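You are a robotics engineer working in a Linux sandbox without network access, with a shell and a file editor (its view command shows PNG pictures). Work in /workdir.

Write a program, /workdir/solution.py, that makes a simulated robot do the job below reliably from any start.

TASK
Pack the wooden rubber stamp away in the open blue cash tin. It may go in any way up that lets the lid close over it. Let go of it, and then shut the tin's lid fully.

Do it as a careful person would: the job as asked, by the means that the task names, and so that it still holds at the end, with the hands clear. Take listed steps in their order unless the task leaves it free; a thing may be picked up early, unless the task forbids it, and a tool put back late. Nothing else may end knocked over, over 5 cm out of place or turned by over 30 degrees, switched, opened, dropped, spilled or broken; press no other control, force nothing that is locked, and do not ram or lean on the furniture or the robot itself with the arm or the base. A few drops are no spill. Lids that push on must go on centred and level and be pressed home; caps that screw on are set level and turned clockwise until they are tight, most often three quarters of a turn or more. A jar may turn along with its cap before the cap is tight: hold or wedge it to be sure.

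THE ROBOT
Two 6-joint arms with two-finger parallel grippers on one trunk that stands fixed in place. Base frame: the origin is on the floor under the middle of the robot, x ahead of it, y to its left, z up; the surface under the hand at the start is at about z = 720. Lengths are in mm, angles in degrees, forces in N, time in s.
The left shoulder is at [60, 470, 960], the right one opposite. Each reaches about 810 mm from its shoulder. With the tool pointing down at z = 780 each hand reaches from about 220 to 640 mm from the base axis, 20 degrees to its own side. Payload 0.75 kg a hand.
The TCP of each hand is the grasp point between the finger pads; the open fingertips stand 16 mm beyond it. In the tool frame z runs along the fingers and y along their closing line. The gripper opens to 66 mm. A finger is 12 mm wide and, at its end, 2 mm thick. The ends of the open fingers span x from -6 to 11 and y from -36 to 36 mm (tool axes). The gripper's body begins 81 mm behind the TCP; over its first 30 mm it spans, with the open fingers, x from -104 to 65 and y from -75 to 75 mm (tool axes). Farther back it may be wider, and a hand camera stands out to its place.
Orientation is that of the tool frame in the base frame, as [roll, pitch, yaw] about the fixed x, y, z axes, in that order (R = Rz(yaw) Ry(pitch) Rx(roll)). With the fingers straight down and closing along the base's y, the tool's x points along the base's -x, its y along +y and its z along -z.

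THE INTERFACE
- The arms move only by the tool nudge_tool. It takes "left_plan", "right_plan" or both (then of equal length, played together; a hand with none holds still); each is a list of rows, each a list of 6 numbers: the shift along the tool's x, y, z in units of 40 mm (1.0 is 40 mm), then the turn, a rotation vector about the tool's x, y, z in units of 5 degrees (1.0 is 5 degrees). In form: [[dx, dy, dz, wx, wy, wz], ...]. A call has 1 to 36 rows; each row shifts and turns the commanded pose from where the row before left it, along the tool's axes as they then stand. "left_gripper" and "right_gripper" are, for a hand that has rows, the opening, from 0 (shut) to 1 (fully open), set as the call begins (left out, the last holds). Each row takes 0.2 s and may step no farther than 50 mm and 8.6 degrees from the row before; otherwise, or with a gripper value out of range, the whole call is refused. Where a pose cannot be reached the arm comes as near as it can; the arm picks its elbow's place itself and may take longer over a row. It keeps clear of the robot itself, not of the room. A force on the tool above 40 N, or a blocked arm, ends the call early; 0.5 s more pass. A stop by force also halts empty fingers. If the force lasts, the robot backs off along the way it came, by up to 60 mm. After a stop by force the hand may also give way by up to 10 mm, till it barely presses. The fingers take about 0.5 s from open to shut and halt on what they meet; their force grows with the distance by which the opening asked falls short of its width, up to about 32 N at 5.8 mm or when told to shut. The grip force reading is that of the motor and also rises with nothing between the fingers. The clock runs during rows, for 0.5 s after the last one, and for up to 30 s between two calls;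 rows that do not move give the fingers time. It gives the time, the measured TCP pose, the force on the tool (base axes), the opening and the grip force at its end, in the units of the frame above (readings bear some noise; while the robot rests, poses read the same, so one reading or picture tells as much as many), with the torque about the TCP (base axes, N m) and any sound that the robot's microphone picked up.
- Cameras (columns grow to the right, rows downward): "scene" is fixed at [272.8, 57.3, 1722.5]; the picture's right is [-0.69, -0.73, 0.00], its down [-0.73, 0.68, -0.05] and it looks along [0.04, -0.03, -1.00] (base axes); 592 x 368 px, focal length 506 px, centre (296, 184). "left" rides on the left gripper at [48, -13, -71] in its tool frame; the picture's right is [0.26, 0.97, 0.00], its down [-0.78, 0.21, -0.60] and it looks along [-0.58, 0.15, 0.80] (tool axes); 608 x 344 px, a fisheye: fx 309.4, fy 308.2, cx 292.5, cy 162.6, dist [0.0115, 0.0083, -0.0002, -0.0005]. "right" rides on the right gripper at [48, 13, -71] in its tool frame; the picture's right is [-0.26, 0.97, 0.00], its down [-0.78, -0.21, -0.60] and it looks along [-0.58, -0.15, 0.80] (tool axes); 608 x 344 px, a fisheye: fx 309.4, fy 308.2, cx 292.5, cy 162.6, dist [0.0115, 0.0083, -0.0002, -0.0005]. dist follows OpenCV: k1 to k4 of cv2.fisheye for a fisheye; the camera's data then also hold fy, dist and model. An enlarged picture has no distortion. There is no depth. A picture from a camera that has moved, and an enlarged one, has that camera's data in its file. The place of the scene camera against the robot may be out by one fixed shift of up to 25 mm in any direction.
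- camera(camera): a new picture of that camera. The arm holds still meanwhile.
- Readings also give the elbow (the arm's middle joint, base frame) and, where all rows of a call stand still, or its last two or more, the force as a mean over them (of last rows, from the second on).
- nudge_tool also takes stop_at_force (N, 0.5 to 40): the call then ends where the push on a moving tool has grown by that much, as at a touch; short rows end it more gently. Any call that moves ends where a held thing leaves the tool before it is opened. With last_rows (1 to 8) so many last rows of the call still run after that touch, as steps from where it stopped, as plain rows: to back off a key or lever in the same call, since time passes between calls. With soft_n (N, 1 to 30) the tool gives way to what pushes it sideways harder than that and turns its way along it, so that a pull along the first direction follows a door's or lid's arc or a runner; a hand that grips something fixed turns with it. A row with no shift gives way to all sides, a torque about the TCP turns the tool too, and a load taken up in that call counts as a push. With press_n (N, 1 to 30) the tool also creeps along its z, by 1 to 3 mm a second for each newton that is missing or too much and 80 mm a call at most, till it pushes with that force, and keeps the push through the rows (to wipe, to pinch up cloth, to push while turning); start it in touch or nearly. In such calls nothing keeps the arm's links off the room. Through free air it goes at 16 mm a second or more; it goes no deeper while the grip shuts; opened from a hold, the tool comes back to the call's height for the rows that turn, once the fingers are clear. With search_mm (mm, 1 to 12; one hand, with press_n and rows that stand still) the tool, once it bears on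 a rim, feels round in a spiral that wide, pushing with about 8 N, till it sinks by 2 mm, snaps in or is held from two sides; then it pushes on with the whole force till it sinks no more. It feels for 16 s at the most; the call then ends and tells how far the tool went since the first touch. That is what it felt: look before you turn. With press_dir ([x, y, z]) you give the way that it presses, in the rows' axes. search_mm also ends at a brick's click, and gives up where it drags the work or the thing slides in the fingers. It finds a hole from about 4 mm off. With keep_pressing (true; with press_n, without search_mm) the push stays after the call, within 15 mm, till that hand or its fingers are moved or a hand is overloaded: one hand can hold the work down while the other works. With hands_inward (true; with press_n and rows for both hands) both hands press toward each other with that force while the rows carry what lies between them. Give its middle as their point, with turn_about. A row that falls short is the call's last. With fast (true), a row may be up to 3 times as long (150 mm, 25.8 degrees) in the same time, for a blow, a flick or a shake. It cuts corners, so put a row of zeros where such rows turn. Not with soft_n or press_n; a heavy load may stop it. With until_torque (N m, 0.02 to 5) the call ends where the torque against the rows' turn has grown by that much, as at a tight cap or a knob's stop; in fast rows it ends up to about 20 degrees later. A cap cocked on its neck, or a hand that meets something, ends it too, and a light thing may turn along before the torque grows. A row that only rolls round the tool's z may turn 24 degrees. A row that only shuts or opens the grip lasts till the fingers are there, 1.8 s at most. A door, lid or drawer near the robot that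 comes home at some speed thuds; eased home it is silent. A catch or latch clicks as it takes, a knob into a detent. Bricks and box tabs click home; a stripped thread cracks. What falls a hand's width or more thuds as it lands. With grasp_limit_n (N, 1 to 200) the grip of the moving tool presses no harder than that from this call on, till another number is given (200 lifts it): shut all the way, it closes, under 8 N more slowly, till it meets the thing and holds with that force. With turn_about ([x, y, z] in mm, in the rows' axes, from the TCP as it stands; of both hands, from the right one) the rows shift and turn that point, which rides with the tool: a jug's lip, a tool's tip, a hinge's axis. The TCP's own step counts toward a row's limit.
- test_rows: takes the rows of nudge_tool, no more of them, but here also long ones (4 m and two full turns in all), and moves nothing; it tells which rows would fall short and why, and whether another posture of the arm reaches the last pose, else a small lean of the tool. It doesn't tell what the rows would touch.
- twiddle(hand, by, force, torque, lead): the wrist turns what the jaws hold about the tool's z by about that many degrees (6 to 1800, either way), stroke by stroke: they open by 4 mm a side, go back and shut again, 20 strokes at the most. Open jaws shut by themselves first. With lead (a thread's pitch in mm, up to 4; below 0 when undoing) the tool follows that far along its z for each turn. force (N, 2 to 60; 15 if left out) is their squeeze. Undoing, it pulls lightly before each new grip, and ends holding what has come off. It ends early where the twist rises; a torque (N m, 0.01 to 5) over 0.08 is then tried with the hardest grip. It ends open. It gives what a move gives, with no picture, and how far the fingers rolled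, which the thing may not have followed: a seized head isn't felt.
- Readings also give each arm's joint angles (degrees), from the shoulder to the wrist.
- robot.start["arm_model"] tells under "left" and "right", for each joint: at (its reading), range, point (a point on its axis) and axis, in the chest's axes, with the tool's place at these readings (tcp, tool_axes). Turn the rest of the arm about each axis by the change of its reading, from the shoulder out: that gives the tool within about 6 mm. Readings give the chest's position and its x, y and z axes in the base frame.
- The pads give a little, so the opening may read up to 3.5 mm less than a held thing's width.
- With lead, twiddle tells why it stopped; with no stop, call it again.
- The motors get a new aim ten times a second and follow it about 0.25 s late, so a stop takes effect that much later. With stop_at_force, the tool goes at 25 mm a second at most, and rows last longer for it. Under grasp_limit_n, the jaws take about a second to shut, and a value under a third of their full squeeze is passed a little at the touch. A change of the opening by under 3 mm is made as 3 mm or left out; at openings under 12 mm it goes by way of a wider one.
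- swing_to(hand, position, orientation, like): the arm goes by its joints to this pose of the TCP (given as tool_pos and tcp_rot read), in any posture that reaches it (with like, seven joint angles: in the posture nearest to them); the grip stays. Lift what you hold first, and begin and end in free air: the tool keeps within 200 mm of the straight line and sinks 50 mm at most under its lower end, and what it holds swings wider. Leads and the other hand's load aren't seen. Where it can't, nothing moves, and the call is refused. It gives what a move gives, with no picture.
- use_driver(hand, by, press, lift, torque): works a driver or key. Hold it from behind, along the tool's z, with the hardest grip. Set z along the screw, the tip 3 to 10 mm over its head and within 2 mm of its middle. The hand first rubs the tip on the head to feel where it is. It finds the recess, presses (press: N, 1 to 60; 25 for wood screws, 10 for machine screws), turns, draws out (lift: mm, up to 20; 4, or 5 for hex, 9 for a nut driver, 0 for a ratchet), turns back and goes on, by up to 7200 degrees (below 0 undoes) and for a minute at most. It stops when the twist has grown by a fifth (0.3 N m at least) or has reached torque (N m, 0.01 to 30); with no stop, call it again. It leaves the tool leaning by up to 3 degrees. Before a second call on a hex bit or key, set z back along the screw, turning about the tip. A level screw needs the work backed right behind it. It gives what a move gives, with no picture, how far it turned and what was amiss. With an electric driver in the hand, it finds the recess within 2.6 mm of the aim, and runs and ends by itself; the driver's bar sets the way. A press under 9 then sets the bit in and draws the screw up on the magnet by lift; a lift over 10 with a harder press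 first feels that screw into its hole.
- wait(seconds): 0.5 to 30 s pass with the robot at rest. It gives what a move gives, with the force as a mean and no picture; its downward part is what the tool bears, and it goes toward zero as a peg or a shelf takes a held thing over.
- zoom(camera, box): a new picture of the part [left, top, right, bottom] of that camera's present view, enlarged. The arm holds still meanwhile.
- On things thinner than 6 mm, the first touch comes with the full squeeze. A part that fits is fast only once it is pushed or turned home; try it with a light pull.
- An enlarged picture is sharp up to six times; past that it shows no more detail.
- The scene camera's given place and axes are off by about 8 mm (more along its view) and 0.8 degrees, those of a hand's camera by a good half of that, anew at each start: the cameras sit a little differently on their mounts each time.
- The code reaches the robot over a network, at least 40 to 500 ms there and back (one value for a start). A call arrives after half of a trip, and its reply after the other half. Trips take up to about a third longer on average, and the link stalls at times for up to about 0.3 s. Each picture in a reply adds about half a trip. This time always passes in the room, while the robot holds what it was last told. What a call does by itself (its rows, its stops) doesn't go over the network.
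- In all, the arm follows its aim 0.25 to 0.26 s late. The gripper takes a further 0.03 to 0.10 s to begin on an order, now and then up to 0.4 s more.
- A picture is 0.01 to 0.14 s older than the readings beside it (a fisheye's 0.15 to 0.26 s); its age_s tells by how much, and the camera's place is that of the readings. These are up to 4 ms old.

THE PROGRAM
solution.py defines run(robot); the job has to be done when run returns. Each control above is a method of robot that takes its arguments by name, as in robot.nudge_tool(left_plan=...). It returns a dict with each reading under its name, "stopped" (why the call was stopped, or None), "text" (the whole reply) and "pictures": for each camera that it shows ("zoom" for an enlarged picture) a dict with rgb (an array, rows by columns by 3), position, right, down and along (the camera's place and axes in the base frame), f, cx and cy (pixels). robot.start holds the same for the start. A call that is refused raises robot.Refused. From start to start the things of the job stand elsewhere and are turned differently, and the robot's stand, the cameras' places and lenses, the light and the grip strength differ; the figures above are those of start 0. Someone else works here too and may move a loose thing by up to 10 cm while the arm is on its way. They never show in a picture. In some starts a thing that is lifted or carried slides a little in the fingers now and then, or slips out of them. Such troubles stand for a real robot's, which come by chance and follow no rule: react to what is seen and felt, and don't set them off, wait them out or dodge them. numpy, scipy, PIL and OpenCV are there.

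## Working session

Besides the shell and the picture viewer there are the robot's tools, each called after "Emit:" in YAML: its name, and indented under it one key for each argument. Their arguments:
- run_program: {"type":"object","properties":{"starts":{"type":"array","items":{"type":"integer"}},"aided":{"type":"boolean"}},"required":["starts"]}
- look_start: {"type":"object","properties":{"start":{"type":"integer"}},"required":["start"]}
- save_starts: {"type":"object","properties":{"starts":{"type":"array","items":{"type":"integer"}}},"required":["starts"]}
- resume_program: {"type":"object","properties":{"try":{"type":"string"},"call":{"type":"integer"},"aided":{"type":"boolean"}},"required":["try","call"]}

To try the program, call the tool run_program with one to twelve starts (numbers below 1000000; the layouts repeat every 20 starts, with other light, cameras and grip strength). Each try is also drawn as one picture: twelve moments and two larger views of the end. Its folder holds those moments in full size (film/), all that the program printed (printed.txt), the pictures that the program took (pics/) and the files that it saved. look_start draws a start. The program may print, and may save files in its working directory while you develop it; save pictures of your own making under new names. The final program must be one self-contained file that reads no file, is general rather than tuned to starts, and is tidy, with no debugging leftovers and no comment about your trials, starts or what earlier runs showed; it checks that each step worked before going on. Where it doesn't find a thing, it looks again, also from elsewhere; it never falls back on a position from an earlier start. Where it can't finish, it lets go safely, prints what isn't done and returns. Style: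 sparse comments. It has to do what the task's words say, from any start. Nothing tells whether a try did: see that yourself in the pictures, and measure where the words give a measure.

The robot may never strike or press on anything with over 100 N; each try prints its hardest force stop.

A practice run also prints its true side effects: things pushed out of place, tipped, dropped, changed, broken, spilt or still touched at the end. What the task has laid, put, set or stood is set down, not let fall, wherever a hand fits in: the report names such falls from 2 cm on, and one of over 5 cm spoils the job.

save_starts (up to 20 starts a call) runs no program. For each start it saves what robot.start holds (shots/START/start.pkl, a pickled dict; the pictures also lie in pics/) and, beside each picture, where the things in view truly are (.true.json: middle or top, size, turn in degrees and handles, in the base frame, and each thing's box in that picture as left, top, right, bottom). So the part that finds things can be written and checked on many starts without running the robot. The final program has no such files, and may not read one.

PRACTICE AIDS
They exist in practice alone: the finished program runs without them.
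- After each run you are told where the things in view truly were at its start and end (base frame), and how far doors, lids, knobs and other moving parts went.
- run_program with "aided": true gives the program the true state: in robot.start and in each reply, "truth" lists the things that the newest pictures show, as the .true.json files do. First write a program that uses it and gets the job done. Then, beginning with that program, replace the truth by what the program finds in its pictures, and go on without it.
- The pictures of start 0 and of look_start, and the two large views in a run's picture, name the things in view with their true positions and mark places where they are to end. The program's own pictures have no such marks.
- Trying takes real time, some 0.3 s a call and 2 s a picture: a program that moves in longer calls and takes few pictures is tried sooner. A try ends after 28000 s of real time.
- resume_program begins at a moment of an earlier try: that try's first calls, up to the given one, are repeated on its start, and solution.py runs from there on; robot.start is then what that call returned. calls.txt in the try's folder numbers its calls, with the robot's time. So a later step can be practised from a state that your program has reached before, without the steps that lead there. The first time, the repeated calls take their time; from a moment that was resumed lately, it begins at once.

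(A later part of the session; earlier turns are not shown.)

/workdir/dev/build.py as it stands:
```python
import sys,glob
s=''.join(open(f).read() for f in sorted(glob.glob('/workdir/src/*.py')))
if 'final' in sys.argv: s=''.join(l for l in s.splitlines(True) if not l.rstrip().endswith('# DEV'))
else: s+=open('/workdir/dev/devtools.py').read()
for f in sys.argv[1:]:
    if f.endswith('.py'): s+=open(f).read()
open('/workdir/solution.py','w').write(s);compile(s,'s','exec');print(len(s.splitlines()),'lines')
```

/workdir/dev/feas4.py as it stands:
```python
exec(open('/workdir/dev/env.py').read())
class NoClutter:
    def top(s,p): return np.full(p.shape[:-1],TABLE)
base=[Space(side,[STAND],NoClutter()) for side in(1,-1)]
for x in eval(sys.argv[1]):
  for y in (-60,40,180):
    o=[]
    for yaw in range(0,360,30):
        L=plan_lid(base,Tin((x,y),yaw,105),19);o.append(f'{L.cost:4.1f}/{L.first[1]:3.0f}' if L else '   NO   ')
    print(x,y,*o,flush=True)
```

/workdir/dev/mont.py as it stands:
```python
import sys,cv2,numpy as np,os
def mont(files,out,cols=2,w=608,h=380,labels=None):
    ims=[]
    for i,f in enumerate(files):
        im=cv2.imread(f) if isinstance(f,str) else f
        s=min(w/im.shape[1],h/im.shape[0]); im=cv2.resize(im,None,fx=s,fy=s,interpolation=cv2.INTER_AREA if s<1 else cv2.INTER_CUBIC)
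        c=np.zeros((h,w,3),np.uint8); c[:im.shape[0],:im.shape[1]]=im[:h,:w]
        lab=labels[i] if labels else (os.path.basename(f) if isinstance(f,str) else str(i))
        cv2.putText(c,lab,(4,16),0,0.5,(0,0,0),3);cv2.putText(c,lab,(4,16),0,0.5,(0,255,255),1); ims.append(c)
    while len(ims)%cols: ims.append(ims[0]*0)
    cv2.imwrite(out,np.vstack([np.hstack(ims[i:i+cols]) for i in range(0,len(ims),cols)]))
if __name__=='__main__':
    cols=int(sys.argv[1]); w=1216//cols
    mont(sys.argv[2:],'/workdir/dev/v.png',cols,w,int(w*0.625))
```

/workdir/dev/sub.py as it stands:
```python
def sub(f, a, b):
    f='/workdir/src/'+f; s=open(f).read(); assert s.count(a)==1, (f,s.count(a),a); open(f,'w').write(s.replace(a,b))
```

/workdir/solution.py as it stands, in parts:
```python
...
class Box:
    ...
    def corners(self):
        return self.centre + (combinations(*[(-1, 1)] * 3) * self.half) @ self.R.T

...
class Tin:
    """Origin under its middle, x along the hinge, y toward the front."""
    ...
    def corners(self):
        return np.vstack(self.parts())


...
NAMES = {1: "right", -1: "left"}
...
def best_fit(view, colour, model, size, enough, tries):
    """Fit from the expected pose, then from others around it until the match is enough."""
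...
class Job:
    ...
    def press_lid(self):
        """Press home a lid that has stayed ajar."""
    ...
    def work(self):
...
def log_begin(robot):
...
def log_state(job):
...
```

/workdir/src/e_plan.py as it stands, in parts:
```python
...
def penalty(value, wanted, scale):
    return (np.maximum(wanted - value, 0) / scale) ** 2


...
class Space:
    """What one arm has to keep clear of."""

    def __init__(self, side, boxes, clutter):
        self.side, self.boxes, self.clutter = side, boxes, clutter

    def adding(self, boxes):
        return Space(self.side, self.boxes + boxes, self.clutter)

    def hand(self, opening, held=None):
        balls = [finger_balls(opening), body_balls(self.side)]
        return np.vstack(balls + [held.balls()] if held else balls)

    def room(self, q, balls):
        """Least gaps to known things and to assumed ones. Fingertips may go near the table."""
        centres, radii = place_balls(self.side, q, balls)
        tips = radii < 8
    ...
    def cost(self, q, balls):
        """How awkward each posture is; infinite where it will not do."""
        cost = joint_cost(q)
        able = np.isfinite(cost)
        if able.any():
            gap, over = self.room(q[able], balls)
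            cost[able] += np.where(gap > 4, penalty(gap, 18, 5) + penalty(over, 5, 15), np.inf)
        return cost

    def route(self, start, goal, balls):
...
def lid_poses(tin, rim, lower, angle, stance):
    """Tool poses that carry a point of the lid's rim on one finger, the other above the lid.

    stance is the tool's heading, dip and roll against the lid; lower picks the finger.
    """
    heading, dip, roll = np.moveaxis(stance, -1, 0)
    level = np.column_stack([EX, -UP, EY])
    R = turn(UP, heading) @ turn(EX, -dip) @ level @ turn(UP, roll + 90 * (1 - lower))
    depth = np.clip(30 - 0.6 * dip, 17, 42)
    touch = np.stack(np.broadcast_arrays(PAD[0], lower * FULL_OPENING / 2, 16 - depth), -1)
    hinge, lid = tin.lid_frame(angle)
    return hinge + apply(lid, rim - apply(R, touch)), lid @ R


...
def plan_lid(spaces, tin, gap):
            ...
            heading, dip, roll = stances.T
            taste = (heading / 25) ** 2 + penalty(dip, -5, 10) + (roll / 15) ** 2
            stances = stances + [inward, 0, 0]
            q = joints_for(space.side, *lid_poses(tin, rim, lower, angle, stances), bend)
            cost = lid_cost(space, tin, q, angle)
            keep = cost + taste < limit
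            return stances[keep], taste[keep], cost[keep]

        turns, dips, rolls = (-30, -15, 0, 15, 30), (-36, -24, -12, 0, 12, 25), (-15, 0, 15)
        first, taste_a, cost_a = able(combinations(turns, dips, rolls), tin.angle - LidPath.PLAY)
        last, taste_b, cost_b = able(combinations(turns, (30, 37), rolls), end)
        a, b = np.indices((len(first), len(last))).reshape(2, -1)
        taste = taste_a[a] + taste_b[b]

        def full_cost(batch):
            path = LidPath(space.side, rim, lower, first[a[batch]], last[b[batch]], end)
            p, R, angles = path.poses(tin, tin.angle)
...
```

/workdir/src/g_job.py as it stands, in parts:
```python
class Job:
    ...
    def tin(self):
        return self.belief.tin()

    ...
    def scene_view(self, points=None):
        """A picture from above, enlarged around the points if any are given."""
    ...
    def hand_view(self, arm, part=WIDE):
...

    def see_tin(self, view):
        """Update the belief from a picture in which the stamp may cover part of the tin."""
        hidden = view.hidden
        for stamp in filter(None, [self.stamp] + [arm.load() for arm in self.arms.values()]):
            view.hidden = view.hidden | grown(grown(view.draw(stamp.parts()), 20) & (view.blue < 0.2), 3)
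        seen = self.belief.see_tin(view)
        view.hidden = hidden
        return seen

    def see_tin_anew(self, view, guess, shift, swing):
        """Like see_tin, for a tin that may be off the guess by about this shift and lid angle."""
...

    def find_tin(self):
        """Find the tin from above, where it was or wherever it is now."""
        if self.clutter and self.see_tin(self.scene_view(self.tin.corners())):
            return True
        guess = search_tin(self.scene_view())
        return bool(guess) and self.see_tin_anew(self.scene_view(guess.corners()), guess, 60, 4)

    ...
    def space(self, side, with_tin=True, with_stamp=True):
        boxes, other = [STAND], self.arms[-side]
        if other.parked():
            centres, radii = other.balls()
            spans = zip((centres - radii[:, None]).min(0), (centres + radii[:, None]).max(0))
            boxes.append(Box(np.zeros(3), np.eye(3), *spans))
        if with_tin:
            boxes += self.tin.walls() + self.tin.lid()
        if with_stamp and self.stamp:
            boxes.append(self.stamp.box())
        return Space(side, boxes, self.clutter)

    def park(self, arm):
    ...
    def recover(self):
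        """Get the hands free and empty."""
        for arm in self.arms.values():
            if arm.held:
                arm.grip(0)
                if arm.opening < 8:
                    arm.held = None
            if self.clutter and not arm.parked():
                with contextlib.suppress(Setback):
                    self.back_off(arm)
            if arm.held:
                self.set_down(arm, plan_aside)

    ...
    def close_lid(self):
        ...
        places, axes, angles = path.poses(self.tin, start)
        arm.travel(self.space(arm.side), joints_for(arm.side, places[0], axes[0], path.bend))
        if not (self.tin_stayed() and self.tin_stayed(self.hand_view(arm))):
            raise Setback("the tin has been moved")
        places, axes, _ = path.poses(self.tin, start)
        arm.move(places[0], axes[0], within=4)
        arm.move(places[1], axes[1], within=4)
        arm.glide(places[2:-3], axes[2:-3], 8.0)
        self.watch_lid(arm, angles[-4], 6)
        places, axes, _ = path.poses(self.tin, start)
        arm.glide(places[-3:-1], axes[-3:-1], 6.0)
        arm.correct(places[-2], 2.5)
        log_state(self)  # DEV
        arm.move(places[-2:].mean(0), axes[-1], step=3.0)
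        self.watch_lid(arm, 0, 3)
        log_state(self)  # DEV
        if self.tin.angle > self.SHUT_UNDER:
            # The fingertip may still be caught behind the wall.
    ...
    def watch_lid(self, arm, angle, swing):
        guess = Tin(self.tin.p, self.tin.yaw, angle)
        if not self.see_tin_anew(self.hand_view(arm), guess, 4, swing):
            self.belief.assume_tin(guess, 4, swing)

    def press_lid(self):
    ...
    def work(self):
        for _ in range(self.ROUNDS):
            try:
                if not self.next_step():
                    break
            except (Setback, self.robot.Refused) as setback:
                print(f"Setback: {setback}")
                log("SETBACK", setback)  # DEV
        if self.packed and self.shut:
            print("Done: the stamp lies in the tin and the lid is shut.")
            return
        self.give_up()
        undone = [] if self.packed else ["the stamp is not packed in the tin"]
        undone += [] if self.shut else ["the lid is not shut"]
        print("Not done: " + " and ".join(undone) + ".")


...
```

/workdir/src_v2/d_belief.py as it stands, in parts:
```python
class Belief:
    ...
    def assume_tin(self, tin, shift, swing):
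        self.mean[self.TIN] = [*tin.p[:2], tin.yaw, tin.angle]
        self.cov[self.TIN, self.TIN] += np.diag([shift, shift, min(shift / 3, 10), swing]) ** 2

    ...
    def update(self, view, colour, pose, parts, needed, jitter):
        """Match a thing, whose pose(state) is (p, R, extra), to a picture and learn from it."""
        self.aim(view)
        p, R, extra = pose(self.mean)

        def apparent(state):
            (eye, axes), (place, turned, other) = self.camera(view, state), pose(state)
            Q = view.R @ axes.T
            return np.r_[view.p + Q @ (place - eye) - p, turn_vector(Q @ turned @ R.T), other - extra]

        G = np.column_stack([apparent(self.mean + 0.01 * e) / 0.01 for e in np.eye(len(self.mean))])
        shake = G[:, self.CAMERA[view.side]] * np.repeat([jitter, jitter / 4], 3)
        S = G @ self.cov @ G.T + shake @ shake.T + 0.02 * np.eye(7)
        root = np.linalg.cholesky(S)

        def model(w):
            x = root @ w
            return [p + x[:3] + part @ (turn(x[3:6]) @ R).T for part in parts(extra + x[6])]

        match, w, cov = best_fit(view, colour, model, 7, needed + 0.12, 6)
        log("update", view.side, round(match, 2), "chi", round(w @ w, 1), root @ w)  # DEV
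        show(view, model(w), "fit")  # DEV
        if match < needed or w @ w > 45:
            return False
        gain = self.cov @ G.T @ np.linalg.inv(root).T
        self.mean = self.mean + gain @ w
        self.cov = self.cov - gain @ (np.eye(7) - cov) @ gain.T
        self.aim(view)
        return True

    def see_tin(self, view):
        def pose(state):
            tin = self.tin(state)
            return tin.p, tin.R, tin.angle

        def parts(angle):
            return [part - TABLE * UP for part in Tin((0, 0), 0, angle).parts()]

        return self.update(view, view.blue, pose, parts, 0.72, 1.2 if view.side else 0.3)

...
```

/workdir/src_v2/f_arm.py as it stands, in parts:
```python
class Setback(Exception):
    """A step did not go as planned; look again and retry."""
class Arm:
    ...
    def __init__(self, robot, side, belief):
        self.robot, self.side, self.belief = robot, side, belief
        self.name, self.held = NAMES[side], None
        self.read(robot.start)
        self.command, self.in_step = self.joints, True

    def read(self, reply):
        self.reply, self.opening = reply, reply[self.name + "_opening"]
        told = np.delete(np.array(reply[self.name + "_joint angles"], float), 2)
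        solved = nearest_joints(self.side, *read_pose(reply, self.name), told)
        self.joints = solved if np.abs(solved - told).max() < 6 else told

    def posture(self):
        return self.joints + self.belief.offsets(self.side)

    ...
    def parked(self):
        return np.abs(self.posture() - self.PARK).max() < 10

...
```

Emit:
run_program:
  starts: [119,101]
  aided: true

```text
start 119: the program ran to its end; ended at 178 s after 81 calls; force stops 0; side effects: none; picture: runs/018_start119/film.png
truly, at the start (base frame, mm): rubber stamp middle [449.0, -133.0, 759.0], turned -41.0 degrees; cash tin top [524.0, 150.0, 724.0], turned 91.0 degrees; cash tin lid middle [654.0, 151.0, 854.0], turned to 105.0 degrees (shut 0.0, open 105.0); dial middle [590.0, -115.0, 768.0], turned to 0.0 degrees (shut 0.0, open 355.0); ink pad middle [510.0, -240.0, 728.0], turned -90.0 degrees; kitchen timer middle [590.0, -115.0, 737.0], turned -90.0 degrees; cash tin middle [524.0, 150.0, 746.0], turned 91.0 degrees; bench scale tare button middle [464.0, 375.0, 739.0], slid to -0.0 (shut 0.0, open 2.0)
truly, at the end (base frame, mm): rubber stamp middle [533.0, 107.0, 740.0], turned -98.0 degrees; cash tin top [524.0, 150.0, 724.0], turned 91.0 degrees; cash tin lid middle [654.0, 151.0, 854.0], turned to 105.0 degrees (shut 0.0, open 105.0); bench scale tare button middle [464.0, 375.0, 739.0], slid to -0.0 (shut 0.0, open 2.0)
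truly, parts that move: cash tin lid turns from 0 (shut) to 105 (open) degrees: 105 at the start, 105 to 105 on the way, 105 at the end; dial turns from 0 (shut) to 355 (open) degrees: 0 at the start, 0 to 0 on the way, 0 at the end; bench scale tare button slides from 0 (shut) to 2 (open) mm: -0 at the start, -0 to -0 on the way, -0 at the end; desk fan vanes turns from 0 (shut) to 180 (open) degrees: 0 at the start, 0 to 0 on the way, 0 at the end; desk fan speed dial turns from 0 (shut) to 120 (open) degrees: 0 at the start, 0 to 0 on the way, 0 at the end; thermostat dial turns from 0 (shut) to 180 (open) degrees: 0 at the start, 0 to 0 on the way, 0 at the end; printer power key slides from 0 (shut) to 4 (open) mm: -0 at the start, -0 to -0 on the way, -0 at the end; printer print key slides from 0 (shut) to 4 (open) mm: -0 at the start, -0 to -0 on the way, -0 at the end
Done: the stamp lies in the tin and the lid is shut.

start 101: the program ran to its end; ended at 117 s after 71 calls; force stops 0; side effects: none; picture: runs/018_start101/film.png
truly, at the start (base frame, mm): rubber stamp middle [381.0, -136.0, 759.0], turned 6.0 degrees; cash tin top [428.0, 64.0, 724.0], turned 142.0 degrees; cash tin lid middle [507.0, 167.0, 854.0], turned to 105.0 degrees (shut 0.0, open 105.0); cash tin middle [428.0, 64.0, 746.0], turned 142.0 degrees; bench scale middle [550.0, 330.0, 729.0], turned -90.0 degrees
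truly, at the end (base frame, mm): rubber stamp middle [433.0, 91.0, 740.0], turned -104.0 degrees; cash tin top [428.0, 64.0, 724.0], turned 142.0 degrees; cash tin lid middle [507.0, 167.0, 854.0], turned to 105.0 degrees (shut 0.0, open 105.0)
truly, parts that move: cash tin lid turns from 0 (shut) to 105 (open) degrees: 105 at the start, 105 to 105 on the way, 105 at the end; dial turns from 0 (shut) to 355 (open) degrees: 0 at the start, 0 to 0 on the way, 0 at the end; bench scale tare button slides from 0 (shut) to 2 (open) mm: -0 at the start, -0 to -0 on the way, -0 at the end; desk fan speed dial turns from 0 (shut) to 120 (open) degrees: 0 at the start, 0 to 0 on the way, 0 at the end; thermostat dial turns from 0 (shut) to 180 (open) degrees: 0 at the start, 0 to 0 on the way, 0 at the end; plant mister trigger turns from 0 (shut) to 20 (open) degrees: -0 at the start, -0 to -0 on the way, -0 at the end; propagator vent slides from 0 (shut) to 45 (open) mm: 0 at the start, 0 to 0 on the way, 0 at the end
Done: the stamp lies in the tin and the lid is shut.
```

```bash
cd /workdir && for d in runs/018_start119 runs/018_start101; do awk '/^LID/{c++} c>=1' $d/out.txt | grep -v -E "^ +(cal|err)" | sed 's/array//g; s/  */ /g' | cut -c1-130; done; python3 dev/mont.py 3 $(ls runs/018_start119/d*.jpg | tail -6) $(ls runs/018_start101/d*.jpg | tail -6)
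```

```text
LID -1 (95, 170, 0) [180. -36. 0.] [180. 37. 0.] -1 9.6
 mv left 126.9 [ 227.4 422.5 1100. ] F [8.8, -3.4, 6.6] q [ 15. -35. 113. 2. 102. 13.] op 65.9 
 mv left 132.2 [645. 252.9 987.4] F [-20.9, 9.2, -3.3] q [ 24. 40. 47. -10. 68. -66.] op 65.9 
update 0 1.0 chi 0.2 [ 0.1 0.2 0.2 -0. -0. 0. -0.1]
 -> d24
update -1 0.89 chi 8.0 [-1.5 4.4 -2.2 1.2 0.2 0.5 -0.1]
 -> d25
 mv left 134.8 [646.6 251.8 986.5] F [-25.9, 12.5, -7.7] q [ 24. 41. 46. -11. 69. -66.] op 65.9 
 mv left 136.4 [648.1 251.4 999.8] F [-0.3, 1.9, -8.2] q [ 24. 41. 44. -11. 70. -66.] op 65.9 
 mv left 138.3 [647.5 251.1 999.6] F [-26.2, 12.3, -8.7] q [ 25. 41. 44. -11. 71. -66.] op 65.9 
 mv left 140.3 [647.3 250.6 985.8] F [6.4, -3.1, 7.4] q [ 25. 41. 45. -11. 70. -66.] op 65.9 
 mv left 143.1 [675.4 253.1 929.2] F [-22.0, 8.8, -0.4] q [ 23. 50. 40. -10. 66. -67.] op 65.9 
 mv left 144.3 [678.9 253.6 935.6] F [-20.6, 8.6, -5.2] q [ 23. 50. 39. -10. 66. -67.] op 65.9 
 mv left 152.5 [493.4 249.1 882.9] F [10.8, -8.0, -2.9] q [ 37. 17. 113. -61. 28. -4.] op 65.9 
 mv left 155.0 [479.7 248. 860.4] F [2.8, -2.2, 4.8] q [ 39. 19. 117. -75. 27. 13.] op 65.9 
update -1 0.69 chi 60.6 [-0.9 0.5 -6.2 -2. 1.1 -0.1 21.3]
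 -> d26
 mv left 160.2 [465.6 247.3 817.6] F [2.0, -0.1, 2.7] q [ 41. 25. 122. -100. 30. 41.] op 65.9 
 mv left 161.6 [467.2 249.3 817.4] F [-0.1, -1.8, 4.1] q [ 41. 25. 122. -100. 30. 41.] op 65.9 
STATE tin [527.2 158.1] 90.6 21.7 stamp (([535.8, 115.9, 736.2]), [-0.99, 0.14, -0.01], -98) packed True cpu 19
TRUTH tin [524.0, 150.0, 724.0] 91.0 105.0 stamp [533.0, 107.0, 740.0] -98.0 89 [723.0, 756.0]
 mv left 165.5 [441.6 247.2 823.1] F [9.9, -7.4, -9.3] q [ 44. 22. 126. -99. 32. 43.] op 65.9 
update -1 0.55 chi 0.8 [-1. 0.9 -1.1 -0.2 0.2 0.4 -2.2]
 -> d27
STATE tin [527.2 158.1] 90.6 0.0 stamp (([535.8, 115.9, 736.2]), [-0.99, 0.14, -0.01], -98) packed True cpu 19
TRUTH tin [524.0, 150.0, 724.0] 91.0 105.0 stamp [533.0, 107.0, 740.0] -98.0 89 [723.0, 756.0]
 mv left 169.5 [417.4 247.6 830.8] F [9.4, -7.7, -10.0] q [ 47. 19. 130. -97. 33. 44.] op 65.9 
update -1 0.56 chi 1.4 [-0.5 0.9 -2.6 0.1 0.3 0.4 4.3]
 -> d28
 mv left 175.5 [ 227.9 422.6 1096.4] F [1.7, -2.3, -7.8] q [ 16. -35. 113. 2. 101. 13.] op 65.9 
update 0 0.79 chi 3.4 [ -0.3 0.1 0.1 -0. -0.1 0.1 -13.5]
 -> d29
STATE tin [526.8 158.2] 90.7 -13.5 stamp (([535.8, 115.9, 736.2]), [-0.99, 0.14, -0.01], -98) packed True cpu 20
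TRUTH tin [524.0, 150.0, 724.0] 91.0 105.0 stamp [533.0, 107.0, 740.0] -98.0 89 [723.0, 756.0]
LID -1 (65, 170, 0) [180. -36. 0.] [165. 37. 0.] -1 10.0
 mv left 87.4 [ 226.8 422.4 1099.5] F [2.5, -2.3, -6.6] q [ 14. -35. 113. 3. 100. 14.] op 65.8 
 mv left 91.2 [449.4 200.7 990. ] F [-12.4, 12.9, -3.6] q [ 45. 25. 72. -25. 87. 9.] op 65.8 
update 0 1.0 chi 0.2 [-0.1 -0.1 0.1 -0. 0. 0.1 -0. ]
 -> d22
update -1 1.0 chi 3.1 [-1.9 2.4 -2.7 0.4 0.4 0.1 -0. ]
 -> d23
 mv left 92.4 [449.4 198.4 991.6] F [-0.6, 0.8, -1.4] q [ 46. 25. 72. -26. 87. 9.] op 65.8 
 mv left 95.0 [467.1 224.3 936.1] F [1.5, -1.9, 6.5] q [ 42. 26. 81. -26. 76. 11.] op 65.8 
 mv left 102.0 [348.8 65.2 858.5] F [-2.6, 9.8, 2.8] q [ 70. 43. 73. -41. 81. 35.] op 65.8 
update -1 0.94 chi 234.1 [ -1.3 -0.3 -26.9 -2.2 2.4 -0. -23.2]
 -> d24
 mv left 105.0 [341.5 53.3 814.6] F [-6.6, 16.7, 5.3] q [ 71. 51. 69. -43. 81. 34.] op 65.8 
STATE tin [424.1 65.6] 142.5 21.7 stamp (([430.1, 93.1, 736.2]), [-0.97, 0.24, 0.03], -104) packed True cpu 10
TRUTH tin [428.0, 64.0, 724.0] 142.0 105.0 stamp [433.0, 91.0, 740.0] -104.0 89 [723.0, 756.0]
 mv left 108.0 [322.3 38.3 820.3] F [-3.4, 16.2, 3.9] q [ 74. 52. 66. -41. 84. 34.] op 65.8 
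update -1 0.58 chi 1.7 [-0.5 -1.1 -1.6 0.1 0.3 -0.4 -6.8]
 -> d25
STATE tin [424.1 65.6] 142.5 0.0 stamp (([430.1, 93.1, 736.2]), [-0.97, 0.24, 0.03], -104) packed True cpu 10
TRUTH tin [428.0, 64.0, 724.0] 142.0 105.0 stamp [433.0, 91.0, 740.0] -104.0 89 [723.0, 756.0]
 mv left 110.6 [301.9 23.8 826.2] F [-4.4, 22.0, 2.6] q [ 76. 53. 62. -40. 88. 34.] op 65.8 
update -1 0.62 chi 1.1 [-0.2 -0.7 1.7 -0.2 -0.5 -0.2 -1.5]
 -> d26
 mv left 116.8 [ 230.2 420.5 1100.1] F [9.5, -4.8, 5.9] q [ 15. -34. 113. 3. 100. 14.] op 65.8 
update 0 0.81 chi 4.0 [ -0.1 -0.1 0. -0. 0. 0.1 -14.7]
 -> d27
STATE tin [424.1 65.6] 142.6 -14.7 stamp (([430.1, 93.1, 736.2]), [-0.97, 0.24, 0.03], -104) packed True cpu 11
TRUTH tin [428.0, 64.0, 724.0] 142.0 105.0 stamp [433.0, 91.0, 740.0] -104.0 89 [723.0, 756.0]
```

View /workdir/dev/v.png

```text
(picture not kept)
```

```bash
cd /workdir && cat runs/01[3-8]_start*/out.txt | awk '/^update 0/{print $3}' | sort -n | uniq -c | tr '\n' ';'; echo; cat runs/01[5-8]_start*/out.txt | awk '/^update -?1/{printf "%.2f\n", int($3*20)/20}' | sort -n | uniq -c | tr '\n' ';'; echo; grep -E "^update 0 0\.[0-8]" -A1 runs/01[3-7]_start*/out.txt | cut -c1-90 | head -20; for d in runs/01[57]_start*; do awk '/^LID/{c++} c>=1' $d/out.txt | awk '/^update/{printf "%s:%s ", $2,$3} /^STATE/{s=$0} END{sub(/ stamp.*/,"",s); print s}'; done
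```

```text
      1 0.79;      1 0.81;      1 0.95;      8 0.98;     36 0.99;    205 1.0;
      2 0.00;      6 0.30;      2 0.35;      4 0.40;      1 0.45;      1 0.50;      3 0.55;      1 0.60;      3 0.65;      1 0.70;      3 0.75;      7 0.80;     10 0.85;     31 0.90;    136 0.95;     79 1.00;
0:1.0 1:1.0 1:0.88 1:1.0 1:1.0 0:1.0 STATE tin [518.7 161.1] 219.0 0.1
0:1.0 -1:0.93 -1:0.89 -1:0.96 -1:0.97 0:1.0 STATE tin [529.8  31.2] 182.6 -0.6
0:1.0 -1:1.0 -1:0.93 -1:0.95 -1:0.95 0:1.0 STATE tin [459.1 102.5] 190.4 -0.2

0:1.0 -1:0.99 -1:0.94 -1:0.99 -1:1.0 0:0.99 STATE tin [505.7 121.5] 197.5 -0.3
0:0.99 -1:0.98 -1:0.94 -1:0.98 -1:0.96 0:0.99 STATE tin [527.5 155.7] 90.7 -0.5
0:1.0 -1:1.0 -1:1.0 -1:1.0 -1:1.0 0:1.0 STATE tin [423.5 186.9] 184.6 -0.3
0:1.0 -1:0.99 -1:0.92 -1:0.98 -1:1.0 0:1.0 STATE tin [458.1  37. ] 170.2 0.0
0:1.0 -1:1.0 -1:0.89 -1:0.94 -1:0.98 0:1.0 STATE tin [424.6  66.5] 142.1 0.2
0:1.0 -1:1.0 -1:0.86 -1:1.0 -1:0.98 0:1.0 STATE tin [459.7  65.7] 2.8 -0.3
0:1.0 1:0.97 1:0.81 1:1.0 1:0.99 0:1.0 STATE tin [424.5  43.3] 239.3 -0.5
0:0.99 1:0.91 1:0.78 1:0.98 1:0.95 0:0.99 STATE tin [536.   99.3] 29.8 -0.5
0:1.0 -1:0.96 -1:0.88 -1:0.93 -1:0.96 0:1.0 STATE tin [597.8 145.6] 183.0 -0.4
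0:1.0 -1:1.0 -1:1.0 -1:1.0 -1:0.98 0:1.0 STATE tin [411.3 172.8] 175.1 -0.3
0:1.0 -1:1.0 -1:1.0 -1:1.0 -1:1.0 0:1.0 STATE tin [420.9 185.4] 183.8 -0.7
0:1.0 1:0.93 1:0.89 1:0.97 1:0.98 0:1.0 STATE tin [541.4 -53.1] 355.0 -0.7
0:1.0 -1:1.0 -1:0.95 -1:0.97 -1:0.95 0:1.0 STATE tin [559.5  81.6] 149.8 -0.5
0:1.0 1:0.99 1:0.82 1:1.0 1:0.99 0:1.0 STATE tin [440.  179.5] 230.9 -0.4
0:0.99 -1:1.0 -1:0.95 -1:0.99 -1:0.97 0:1.0 STATE tin [493.6  74.2] 151.6 -0.1
```

```bash
cd /workdir && python3 - <<'EOF'
exec(open('dev/sub.py').read())
f='d_belief.py'
sub(f,'''    def see_tin(self, view):
        def pose''','''    def see_tin(self, view, needed):
        def pose''')
sub(f,'pose, parts, 0.72, 1.2','pose, parts, needed, 1.2')
sub(f,'''        match, w, cov = best_fit(view, colour, model, 7, needed + 0.12, 6)
''','''        match, w, cov = best_fit(view, colour, model, 7, 0.6 * needed + 0.4, 6)
''')
sub(f,'''        if match < needed or w @ w > 45:
            return False
        gain = self.cov @ G.T @ np.linalg.inv(root).T
        self.mean = self.mean + gain @ w
        self.cov = self.cov - gain @ (np.eye(7) - cov) @ gain.T
''','''        gain = self.cov @ G.T @ np.linalg.inv(root).T
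        mean = self.mean + gain @ w
        if match < needed or w @ w > 45 or not -4 < self.tin(mean).angle < Tin.WIDE_OPEN + 10:
            return False
        self.mean, self.cov = mean, self.cov - gain @ (np.eye(7) - cov) @ gain.T
''')
f='g_job.py'
sub(f,'''    def see_tin(self, view):
''','''    def see_tin(self, view, needed=0.72):
''')
sub(f,'seen = self.belief.see_tin(view)','seen = self.belief.see_tin(view, needed)')
sub(f,'''    def find_tin(self):
        """Find the tin from above, where it was or wherever it is now."""
        if self.clutter and self.see_tin(self.scene_view(self.tin.corners())):
''','''    def confirm_tin(self):
        """Whether all of the tin's outline shows from above about where it is expected."""
        return self.see_tin(self.scene_view(self.tin.corners()), needed=0.9)

    def find_tin(self):
        """Find the tin from above, where it was or wherever it is now."""
        if self.clutter and self.confirm_tin():
''')
sub(f,'''        self.watch_lid(arm, angles[-4], 6)
''','''        if not self.watch_lid(arm, angles[-4], 6):
            raise Setback("the lid did not come along")
''')
sub(f,'''        guess = Tin(self.tin.p, self.tin.yaw, angle)
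        if not self.see_tin_anew(self.hand_view(arm), guess, 4, swing):
            self.belief.assume_tin(guess, 4, swing)
''','''        """Whether the lid is seen near this angle."""
        self.belief.assume_tin(Tin(self.tin.p, self.tin.yaw, angle), 4, swing)
        return self.see_tin(self.hand_view(arm)) or self.confirm_tin()
''')
sub(f,'''        return Space(side, boxes, self.clutter)
''','''        return Space(side, boxes, self.clutter, self.arms[side].mishaps)
''')
sub(f,'''            if self.clutter and not arm.parked():
                with contextlib''','''            if self.clutter and not arm.parked():
                self.find_tin()
                with contextlib''')
sub(f,'''                print(f"Setback: {setback}")
''','''                print(f"Setback: {setback}")
                for arm in self.arms.values():
                    arm.mishaps.append(arm.posture())
''')
sub('f_arm.py','''        self.name, self.held = NAMES[side], None
''','''        self.name, self.held, self.mishaps = NAMES[side], None, []
''')
f='e_plan.py'
sub(f,'''    """What one arm has to keep clear of."""

    def __init__(self, side, boxes, clutter):
        self.side, self.boxes, self.clutter = side, boxes, clutter

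    def adding(self, boxes):
        return Space(self.side, self.boxes + boxes, self.clutter)
''','''    """What one arm has to keep clear of, and the postures in which a step has gone wrong."""

    def __init__(self, side, boxes, clutter, mishaps=()):
        self.side, self.boxes, self.clutter, self.mishaps = side, boxes, clutter, mishaps

    def adding(self, boxes):
        return Space(self.side, self.boxes + boxes, self.clutter, self.mishaps)
''')
sub(f,'''penalty(over, 5, 15), np.inf)
        return cost
''','''penalty(over, 5, 15), np.inf)
        return cost + sum(3 * (np.abs(q - mishap).max(-1) < 25) for mishap in self.mishaps)
''')
sub(f,'np.clip(30 - 0.6 * dip, 17, 42)','np.interp(dip, (-24, 0, 22), (64, 30, 17))')
EOF
python3 dev/build.py && sed -i 's/(-36, -24, -12, 0, 12, 25)/(-36,)/' solution.py; grep -B1 -E " 126.9 s" runs/018_start119/calls.txt;  grep -B6 -E " 87.4 s" runs/018_start101/calls.txt;  timeout 500 python3 dev/feas4.py 590,
```

```text
1650 lines
56 124.5 s camera
57 126.9 s nudge_tool
47 77.3 s nudge_tool
48 84.7 s nudge_tool
49 84.7 s zoom
50 84.9 s camera
51 85.0 s zoom
52 85.6 s camera
53 87.4 s nudge_tool
590 -60  0.0/  0  0.0/  0  0.0/  0    NO     0.2/  0  0.1/  0  1.7/-12  0.0/  0  0.0/  0  0.7/  0  0.1/  0  0.2/  0
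590 40  1.9/ 25  0.0/  0  0.1/  0    NO     0.0/  0  0.0/  0  0.0/  0  0.0/  0  0.0/ 12  0.8/  0  0.0/  0  0.0/ 12
590 180  0.0/  0 10.6/-36  5.5/  0 11.6/-36  0.0/  0  0.0/  0  0.0/  0  0.2/ 12  4.5/ 25  0.4/ 12  0.0/  0  0.0/  0
```

Emit:
run_program:
  starts: [119,101,104]
  aided: true

```text
start 119: the program ran to its end; ended at 171 s after 80 calls; force stops 0; side effects: none; picture: runs/019_start119/film.png
truly, at the start (base frame, mm): rubber stamp middle [449.0, -133.0, 759.0], turned -41.0 degrees; cash tin top [524.0, 150.0, 724.0], turned 91.0 degrees; cash tin lid middle [654.0, 151.0, 854.0], turned to 105.0 degrees (shut 0.0, open 105.0); dial middle [590.0, -115.0, 768.0], turned to 0.0 degrees (shut 0.0, open 355.0); ink pad middle [510.0, -240.0, 728.0], turned -90.0 degrees; kitchen timer middle [590.0, -115.0, 737.0], turned -90.0 degrees; cash tin middle [524.0, 150.0, 746.0], turned 91.0 degrees; bench scale tare button middle [464.0, 375.0, 739.0], slid to -0.0 (shut 0.0, open 2.0)
truly, at the end (base frame, mm): rubber stamp middle [536.0, 106.0, 740.0], turned -96.0 degrees; cash tin top [524.0, 150.0, 724.0], turned 90.0 degrees; cash tin lid middle [521.0, 150.0, 796.0], turned to -0.0 degrees (shut 0.0, open 105.0); bench scale tare button middle [464.0, 375.0, 739.0], slid to -0.0 (shut 0.0, open 2.0)
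truly, parts that move: cash tin lid turns from 0 (shut) to 105 (open) degrees: 105 at the start, -0 to 105 on the way, -0 at the end; dial turns from 0 (shut) to 355 (open) degrees: 0 at the start, 0 to 0 on the way, 0 at the end; bench scale tare button slides from 0 (shut) to 2 (open) mm: -0 at the start, -0 to -0 on the way, -0 at the end; desk fan vanes turns from 0 (shut) to 180 (open) degrees: 0 at the start, 0 to 0 on the way, 0 at the end; desk fan speed dial turns from 0 (shut) to 120 (open) degrees: 0 at the start, 0 to 0 on the way, 0 at the end; thermostat dial turns from 0 (shut) to 180 (open) degrees: 0 at the start, 0 to 0 on the way, 0 at the end; printer power key slides from 0 (shut) to 4 (open) mm: -0 at the start, -0 to -0 on the way, -0 at the end; printer print key slides from 0 (shut) to 4 (open) mm: -0 at the start, -0 to -0 on the way, -0 at the end
Done: the stamp lies in the tin and the lid is shut.

start 101: the program ran to its end; ended at 112 s after 69 calls; force stops 0; side effects: none; picture: runs/019_start101/film.png
truly, at the start (base frame, mm): rubber stamp middle [381.0, -136.0, 759.0], turned 6.0 degrees; cash tin top [428.0, 64.0, 724.0], turned 142.0 degrees; cash tin lid middle [507.0, 167.0, 854.0], turned to 105.0 degrees (shut 0.0, open 105.0); cash tin middle [428.0, 64.0, 746.0], turned 142.0 degrees; bench scale middle [550.0, 330.0, 729.0], turned -90.0 degrees
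truly, at the end (base frame, mm): rubber stamp middle [423.0, 75.0, 740.0], turned -107.0 degrees; cash tin top [428.0, 64.0, 724.0], turned 142.0 degrees; cash tin lid middle [426.0, 62.0, 796.0], turned to -0.0 degrees (shut 0.0, open 105.0)
truly, parts that move: cash tin lid turns from 0 (shut) to 105 (open) degrees: 105 at the start, -0 to 105 on the way, -0 at the end; dial turns from 0 (shut) to 355 (open) degrees: 0 at the start, 0 to 0 on the way, 0 at the end; bench scale tare button slides from 0 (shut) to 2 (open) mm: -0 at the start, -0 to -0 on the way, -0 at the end; desk fan speed dial turns from 0 (shut) to 120 (open) degrees: 0 at the start, 0 to 0 on the way, 0 at the end; thermostat dial turns from 0 (shut) to 180 (open) degrees: 0 at the start, 0 to 0 on the way, 0 at the end; plant mister trigger turns from 0 (shut) to 20 (open) degrees: -0 at the start, -0 to -0 on the way, -0 at the end; propagator vent slides from 0 (shut) to 45 (open) mm: 0 at the start, 0 to 0 on the way, 0 at the end
Done: the stamp lies in the tin and the lid is shut.

start 104: the program ran to its end; ended at 148 s after 80 calls; force stops 0; side effects: none; picture: runs/019_start104/film.png
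truly, at the start (base frame, mm): rubber stamp middle [323.0, -177.0, 759.0], turned -5.0 degrees; cash tin top [524.0, 87.0, 724.0], turned 30.0 degrees; cash tin lid middle [589.0, -26.0, 854.0], turned to 105.0 degrees (shut 0.0, open 105.0); bench scale tare button middle [464.0, 325.0, 739.0], slid to -0.0 (shut 0.0, open 2.0); cash tin middle [524.0, 87.0, 746.0], turned 30.0 degrees; bench scale middle [550.0, 380.0, 729.0], turned -90.0 degrees
truly, at the end (base frame, mm): rubber stamp middle [498.0, 66.0, 740.0], turned -59.0 degrees; cash tin top [525.0, 90.0, 724.0], turned 29.0 degrees; cash tin lid middle [523.0, 92.0, 796.0], turned to -0.0 degrees (shut 0.0, open 105.0); bench scale tare button middle [464.0, 325.0, 739.0], slid to -0.0 (shut 0.0, open 2.0)
truly, parts that move: cash tin lid turns from 0 (shut) to 105 (open) degrees: 105 at the start, -0 to 105 on the way, -0 at the end; bench scale tare button slides from 0 (shut) to 2 (open) mm: -0 at the start, -0 to -0 on the way, -0 at the end; dial turns from 0 (shut) to 355 (open) degrees: 0 at the start, 0 to 0 on the way, 0 at the end; desk fan vanes turns from 0 (shut) to 180 (open) degrees: 0 at the start, 0 to 0 on the way, 0 at the end; thermostat dial turns from 0 (shut) to 180 (open) degrees: 0 at the start, 0 to 0 on the way, 0 at the end; plant mister trigger turns from 0 (shut) to 20 (open) degrees: -0 at the start, -0 to -0 on the way, -0 at the end; desk fan speed dial turns from 0 (shut) to 120 (open) degrees: 0 at the start, 0 to 0 on the way, 0 at the end; printer power key slides from 0 (shut) to 4 (open) mm: -0 at the start, -0 to -0 on the way, -0 at the end
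Done: the stamp lies in the tin and the lid is shut.
```

```bash
cd /workdir && cat > dev/x1.py <<'EOF'
def run(robot):
    log_begin(robot)
    job = Job(robot)
    job.work()
    job.press_lid()
    log_state(job)
    job.work()
EOF
python3 dev/build.py dev/x1.py && sed -i 's/(-36, -24, -12, 0, 12, 25)/((-36, -24, -12, 0, 12, 25) if space.mishaps else (-36,))/; s/np.interp(dip, (-24, 0, 22), (64, 30, 17))/np.interp(dip, (-24, 0, 22), (40, 30, 17))/' solution.py
```

```text
1657 lines
```

Emit:
resume_program:
  try: "018_start101"
  call: 48
  aided: true

```text
start 101: the program ran to its end; ended at 199 s after 79 calls; force stops 0; side effects: none; picture: runs/020_start101/film.png
truly, at the start (base frame, mm): rubber stamp middle [381.0, -136.0, 759.0], turned 6.0 degrees; cash tin top [428.0, 64.0, 724.0], turned 142.0 degrees; cash tin lid middle [507.0, 167.0, 854.0], turned to 105.0 degrees (shut 0.0, open 105.0); cash tin middle [428.0, 64.0, 746.0], turned 142.0 degrees; bench scale middle [550.0, 330.0, 729.0], turned -90.0 degrees
truly, at the end (base frame, mm): rubber stamp middle [432.0, 89.0, 740.0], turned -103.0 degrees; cash tin top [428.0, 62.0, 724.0], turned 143.0 degrees; cash tin lid middle [426.0, 60.0, 796.0], turned to -0.0 degrees (shut 0.0, open 105.0)
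truly, parts that move: cash tin lid turns from 0 (shut) to 105 (open) degrees: 105 at the start, -0 to 105 on the way, -0 at the end; dial turns from 0 (shut) to 355 (open) degrees: 0 at the start, 0 to 0 on the way, 0 at the end; desk fan speed dial turns from 0 (shut) to 120 (open) degrees: 0 at the start, 0 to 0 on the way, 0 at the end; thermostat dial turns from 0 (shut) to 180 (open) degrees: 0 at the start, 0 to 0 on the way, 0 at the end; plant mister trigger turns from 0 (shut) to 20 (open) degrees: -0 at the start, -0 to -0 on the way, -0 at the end; propagator vent slides from 0 (shut) to 45 (open) mm: 0 at the start, 0 to 0 on the way, 0 at the end; bench scale tare button slides from 0 (shut) to 2 (open) mm: -0 at the start, -0 to -0 on the way, -0 at the end
Setback: the lid did not come along
Done: the stamp lies in the tin and the lid is shut.
Done: the stamp lies in the tin and the lid is shut.
```

```bash
cd /workdir && for d in runs/020_start101; do awk '/^LID/{c++} c>=1' $d/out.txt | grep -v -E "^ +(cal|err|->)" | sed 's/array//g; s/  */ /g' | cut -c1-130; done
```

```text
LID -1 (65, 170, 0) [180. -36. 0.] [165. 37. 0.] -1 10.0
 mv left 115.1 [ 227.9 425.3 1105.1] F [7.5, -2.1, 7.3] q [ 14. -35. 112. 2. 102. 14.] op 65.8 
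 mv left 118.9 [450. 199.4 997.9] F [-13.0, 13.5, -2.8] q [ 46. 25. 71. -26. 89. 9.] op 65.8 
update 0 1.0 chi 0.2 [-0.1 -0.1 0.2 -0. -0. 0.1 -0. ]
update -1 1.0 chi 3.8 [-1.5 -1.3 -2.5 0.1 0. -0.3 -0.1]
 mv left 120.2 [451.3 196.4 996.6] F [0.9, -2.2, 4.5] q [ 46. 25. 71. -25. 88. 8.] op 65.8 
 mv left 122.8 [470. 222.2 941.5] F [-1.4, -0.5, 5.1] q [ 42. 26. 79. -27. 78. 11.] op 65.8 
 mv left 123.7 [470.3 223. 936.6] F [1.1, -2.1, 4.7] q [ 42. 27. 79. -27. 78. 11.] op 65.8 
 mv left 130.7 [352.2 67.7 860.8] F [-5.7, 18.1, 2.6] q [ 69. 43. 73. -41. 82. 34.] op 65.8 
update -1 0.8 chi 84.8 [-17.3 -23.9 -8.5 -1.1 0.7 -1.1 -31.2]
update 0 0.76 chi 36.1 [ 0.1 -0.2 -0.1 -0. 0. 0.1 -36.1]
SETBACK the lid did not come along
update 0 0.77 chi 36.1 [ 0.1 -0.2 -0.1 -0. 0. 0.1 -36.1]
update 0 1.0 chi 0.0 [ 0.4 0.5 -0.1 -0.1 0. -0. -0.2]
 mv left 136.8 [ 229.7 421.4 1104.3] F [9.1, -5.1, 7.0] q [ 15. -35. 112. 2. 101. 14.] op 65.8 
update 0 1.0 chi 0.0 [-0.1 -0.1 -0. -0.1 0. 0. -0. ]
stamp? [442.9 89.9 750. ] 0.9 1.0
STATE tin [426.8 65.9] 142.4 104.9 stamp (([432.3, 94. , 736.1]), [-0.97, 0.24, 0.02], -104) packed True cpu 4
TRUTH tin [428.0, 64.0, 724.0] 142.0 105.0 stamp [433.0, 91.0, 740.0] -104.0 89 [723.0, 756.0]
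LID -1 (125, 140, 0) [105. 25. 0.] [75. 37. 0.] -1 0.7
 mv left 144.2 [394.6 296.4 926.8] F [-9.6, -1.9, 7.6] q [ -2. 14. 142. -69. -72. 34.] op 65.8 
update 0 1.0 chi 0.0 [-0.1 -0. 0. -0. 0. -0. -0. ]
update -1 0.97 chi 8.6 [-12.3 -4. -4.1 0.1 0.5 -1.3 0. ]
 mv left 146.0 [394.8 296.3 923.7] F [1.9, 0.6, 7.3] q [ -1. 15. 142. -70. -72. 33.] op 65.8 
 mv left 147.0 [393.4 295.6 920. ] F [-0.2, -0.4, 6.1] q [ -1. 15. 142. -70. -72. 33.] op 65.8 
 mv left 149.6 [421.2 238.6 912.8] F [-10.6, 4.6, 5.4] q [ 11. 19. 136. -59. -66. 33.] op 65.8 
 mv left 150.5 [421.7 238.7 909.7] F [-3.8, 2.2, 5.7] q [ 11. 20. 136. -58. -66. 33.] op 65.8 
 mv left 158.3 [327.7 113.8 877.4] F [-6.9, 7.9, 3.7] q [ 47. 15. 139. -20. -41. -47.] op 66.1 
 mv left 160.3 [318.3 101.2 856.8] F [-6.5, 9.1, 5.7] q [ 51. 18. 137. -13. -37. -59.] op 66.1 
update -1 0.94 chi 1.7 [-1.7 -2.3 -0.4 -0.3 -0.2 0.3 1. ]
 mv left 164.0 [306.4 87.7 819.7] F [-5.6, 9.6, 6.1] q [ 57. 23. 133. 3. -32. -84.] op 66.1 
 mv left 165.0 [305.6 84.2 818.7] F [-6.7, 12.7, 3.8] q [ 57. 23. 133. 3. -32. -84.] op 66.1 
STATE tin [424.1 64.2] 142.8 23.8 stamp (([432.3, 94. , 736.1]), [-0.97, 0.24, 0.02], -104) packed True cpu 5
TRUTH tin [428.0, 62.0, 724.0] 143.0 6.7 stamp [432.0, 89.0, 740.0] -103.0 89 [723.0, 756.0]
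 mv left 168.0 [291.7 101.5 829.4] F [5.2, -10.0, -9.8] q [ 58. 20. 138. 3. -34. -84.] op 65.8 ('EXTRA', {'heard': 'thud'})
update -1 1.0 chi 0.1 [ 0.9 -0.7 0.4 -0. -0.1 -0.2 0.4]
STATE tin [424.8 63.7] 142.5 0.4 stamp (([432.3, 94. , 736.1]), [-0.97, 0.24, 0.02], -104) packed True cpu 6
TRUTH tin [428.0, 62.0, 724.0] 143.0 -0.0 stamp [432.0, 89.0, 740.0] -103.0 89 [723.0, 756.0]
 mv left 170.5 [281.2 124.8 836.2] F [4.2, -10.7, -10.9] q [ 57. 16. 143. 1. -36. -82.] op 65.8 
update -1 1.0 chi 1.1 [ 0.2 -2.1 0. -0.3 -0. 1. 0. ]
update 0 1.0 chi 2.8 [ 1.6 2.4 0.5 0.1 -0.1 -0.5 -0. ]
 mv left 173.1 [317.6 202.1 920. ] F [2.2, -5.9, -9.7] q [ 46. -10. 143. 10. -2. -62.] op 65.8 
 mv left 177.5 [ 229.1 426. 1102.2] F [2.5, -2.4, -8.5] q [ 13. -35. 112. 3. 101. 13.] op 65.8 
update 0 1.0 chi 0.7 [ 0.4 0.7 0.4 0.1 -0. -0.1 0. ]
STATE tin [425.3 64.3] 143.1 -0.1 stamp (([432.3, 94. , 736.1]), [-0.97, 0.24, 0.02], -104) packed True cpu 6
TRUTH tin [428.0, 62.0, 724.0] 143.0 -0.0 stamp [432.0, 89.0, 740.0] -103.0 89 [723.0, 756.0]
PRESS -1 0.0
 mv left 180.4 [ 228.8 426.2 1101.7] F [-0.2, -0.1, 4.2] q [ 13. -35. 112. 3. 101. 13.] op 0.0 
 mv left 185.7 [395.7 32.2 841.4] F [-13.4, 19.2, 1.7] q [52. 49. 54. 2. 78. 51.] op 0.0 
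 mv left 188.2 [397. 29.6 817. ] F [0.2, 0.7, 18.4] q [52. 51. 55. 1. 74. 51.] op 0.0 
 mv left 190.2 [395.2 31.1 847.7] F [8.5, -10.8, -6.7] q [52. 48. 55. 2. 77. 51.] op 0.0 
 mv left 193.2 [234.6 -2.4 936.5] F [1.7, -20.8, -2.0] q [ 86. 29. 83. -46. 72. 101.] op 0.0 
update -1 0.99 chi 1.9 [-0.1 -1.5 -2.9 -0.3 0.4 -0.4 -0.2]
STATE tin [426.6 64.4] 142.8 -0.2 stamp (([432.3, 94. , 736.1]), [-0.97, 0.24, 0.02], -104) packed True cpu 7
TRUTH tin [428.0, 62.0, 724.0] 143.0 -0.0 stamp [432.0, 89.0, 740.0] -103.0 89 [723.0, 756.0]
update 0 1.0 chi 0.7 [-1.2 0.7 0.4 0. 0. 0.2 0. ]
 mv left 198.6 [ 228.9 419.2 1096.9] F [8.9, -5.8, 5.1] q [ 16. -34. 113. 2. 101. 15.] op 0.0 
update 0 1.0 chi 0.3 [-0.4 0.2 0.3 0. -0. 0. 0. ]
STATE tin [425.9 64.6] 142.9 -0.1 stamp (([432.3, 94. , 736.1]), [-0.97, 0.24, 0.02], -104) packed True cpu 7
TRUTH tin [428.0, 62.0, 724.0] 143.0 -0.0 stamp [432.0, 89.0, 740.0] -103.0 89 [723.0, 756.0]
```

```bash
cd /workdir && grep -A3 "mv left 173.1" runs/020_start101/out.txt | cut -c1-200; grep -E " 17[0-9]\.[0-9] s" runs/020_start101/calls.txt; for d in runs/01[5-9]_start*; do grep -E "^ +err" $d/out.txt | sed 's/[][]/ /g' | awk -v d=$d '{e=sqrt($2*$2+$3*$3+$4*$4); if(e>14) print d,$0}'; done | cut -c1-150
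```

```text
  mv left 173.1 [317.6 202.1 920. ] F [2.2, -5.9, -9.7] q [ 46. -10. 143.  10.  -2. -62.] op 65.8  
     err [  88.  -219.3 -179.5] [  30.2   24.7   30.7    8.  -102.4  -76.8]
  mv left 177.5 [ 229.1  426.  1102.2] F [2.5, -2.4, -8.5] q [ 13. -35. 112.   3. 101.  13.] op 65.8  
     err [-0.6  4.7  2.7] [-2.7 -0.6 -0.2  1.2  0.3 -2.1]
107 170.5 s nudge_tool
108 170.5 s zoom
109 170.7 s zoom
110 173.1 s nudge_tool
111 177.5 s nudge_tool
112 178.3 s swing_to
113 178.3 s zoom
114 178.5 s camera
115 178.6 s camera
runs/015_start17      err   -2.3  -0.1 -15.8   0.1 1.  0.8 0.1 0.2 0.1 
runs/015_start17      err   -2.5   1.5 -14.4    0.1  1.2  0.4  0.3  0.2 -0.1 
runs/016_start17      err   -4.2   5.  -12.6    0.1  0.8  0.6 -0.8  0.2  0.5 
runs/016_start17      err   -4.4   5.4 -13.     0.   0.9  0.5 -1.   0.   0.6 
runs/016_start17      err   -6.7   3.4 -12.8    0.1  1.1  0.3 -0.8  0.3  0.7 
```

```bash
cd /workdir && printf 'def run(robot):\n    print(robot.start["text"][:900], robot.start["stopped"])\n' > solution.py
```

```text
(no output)
```

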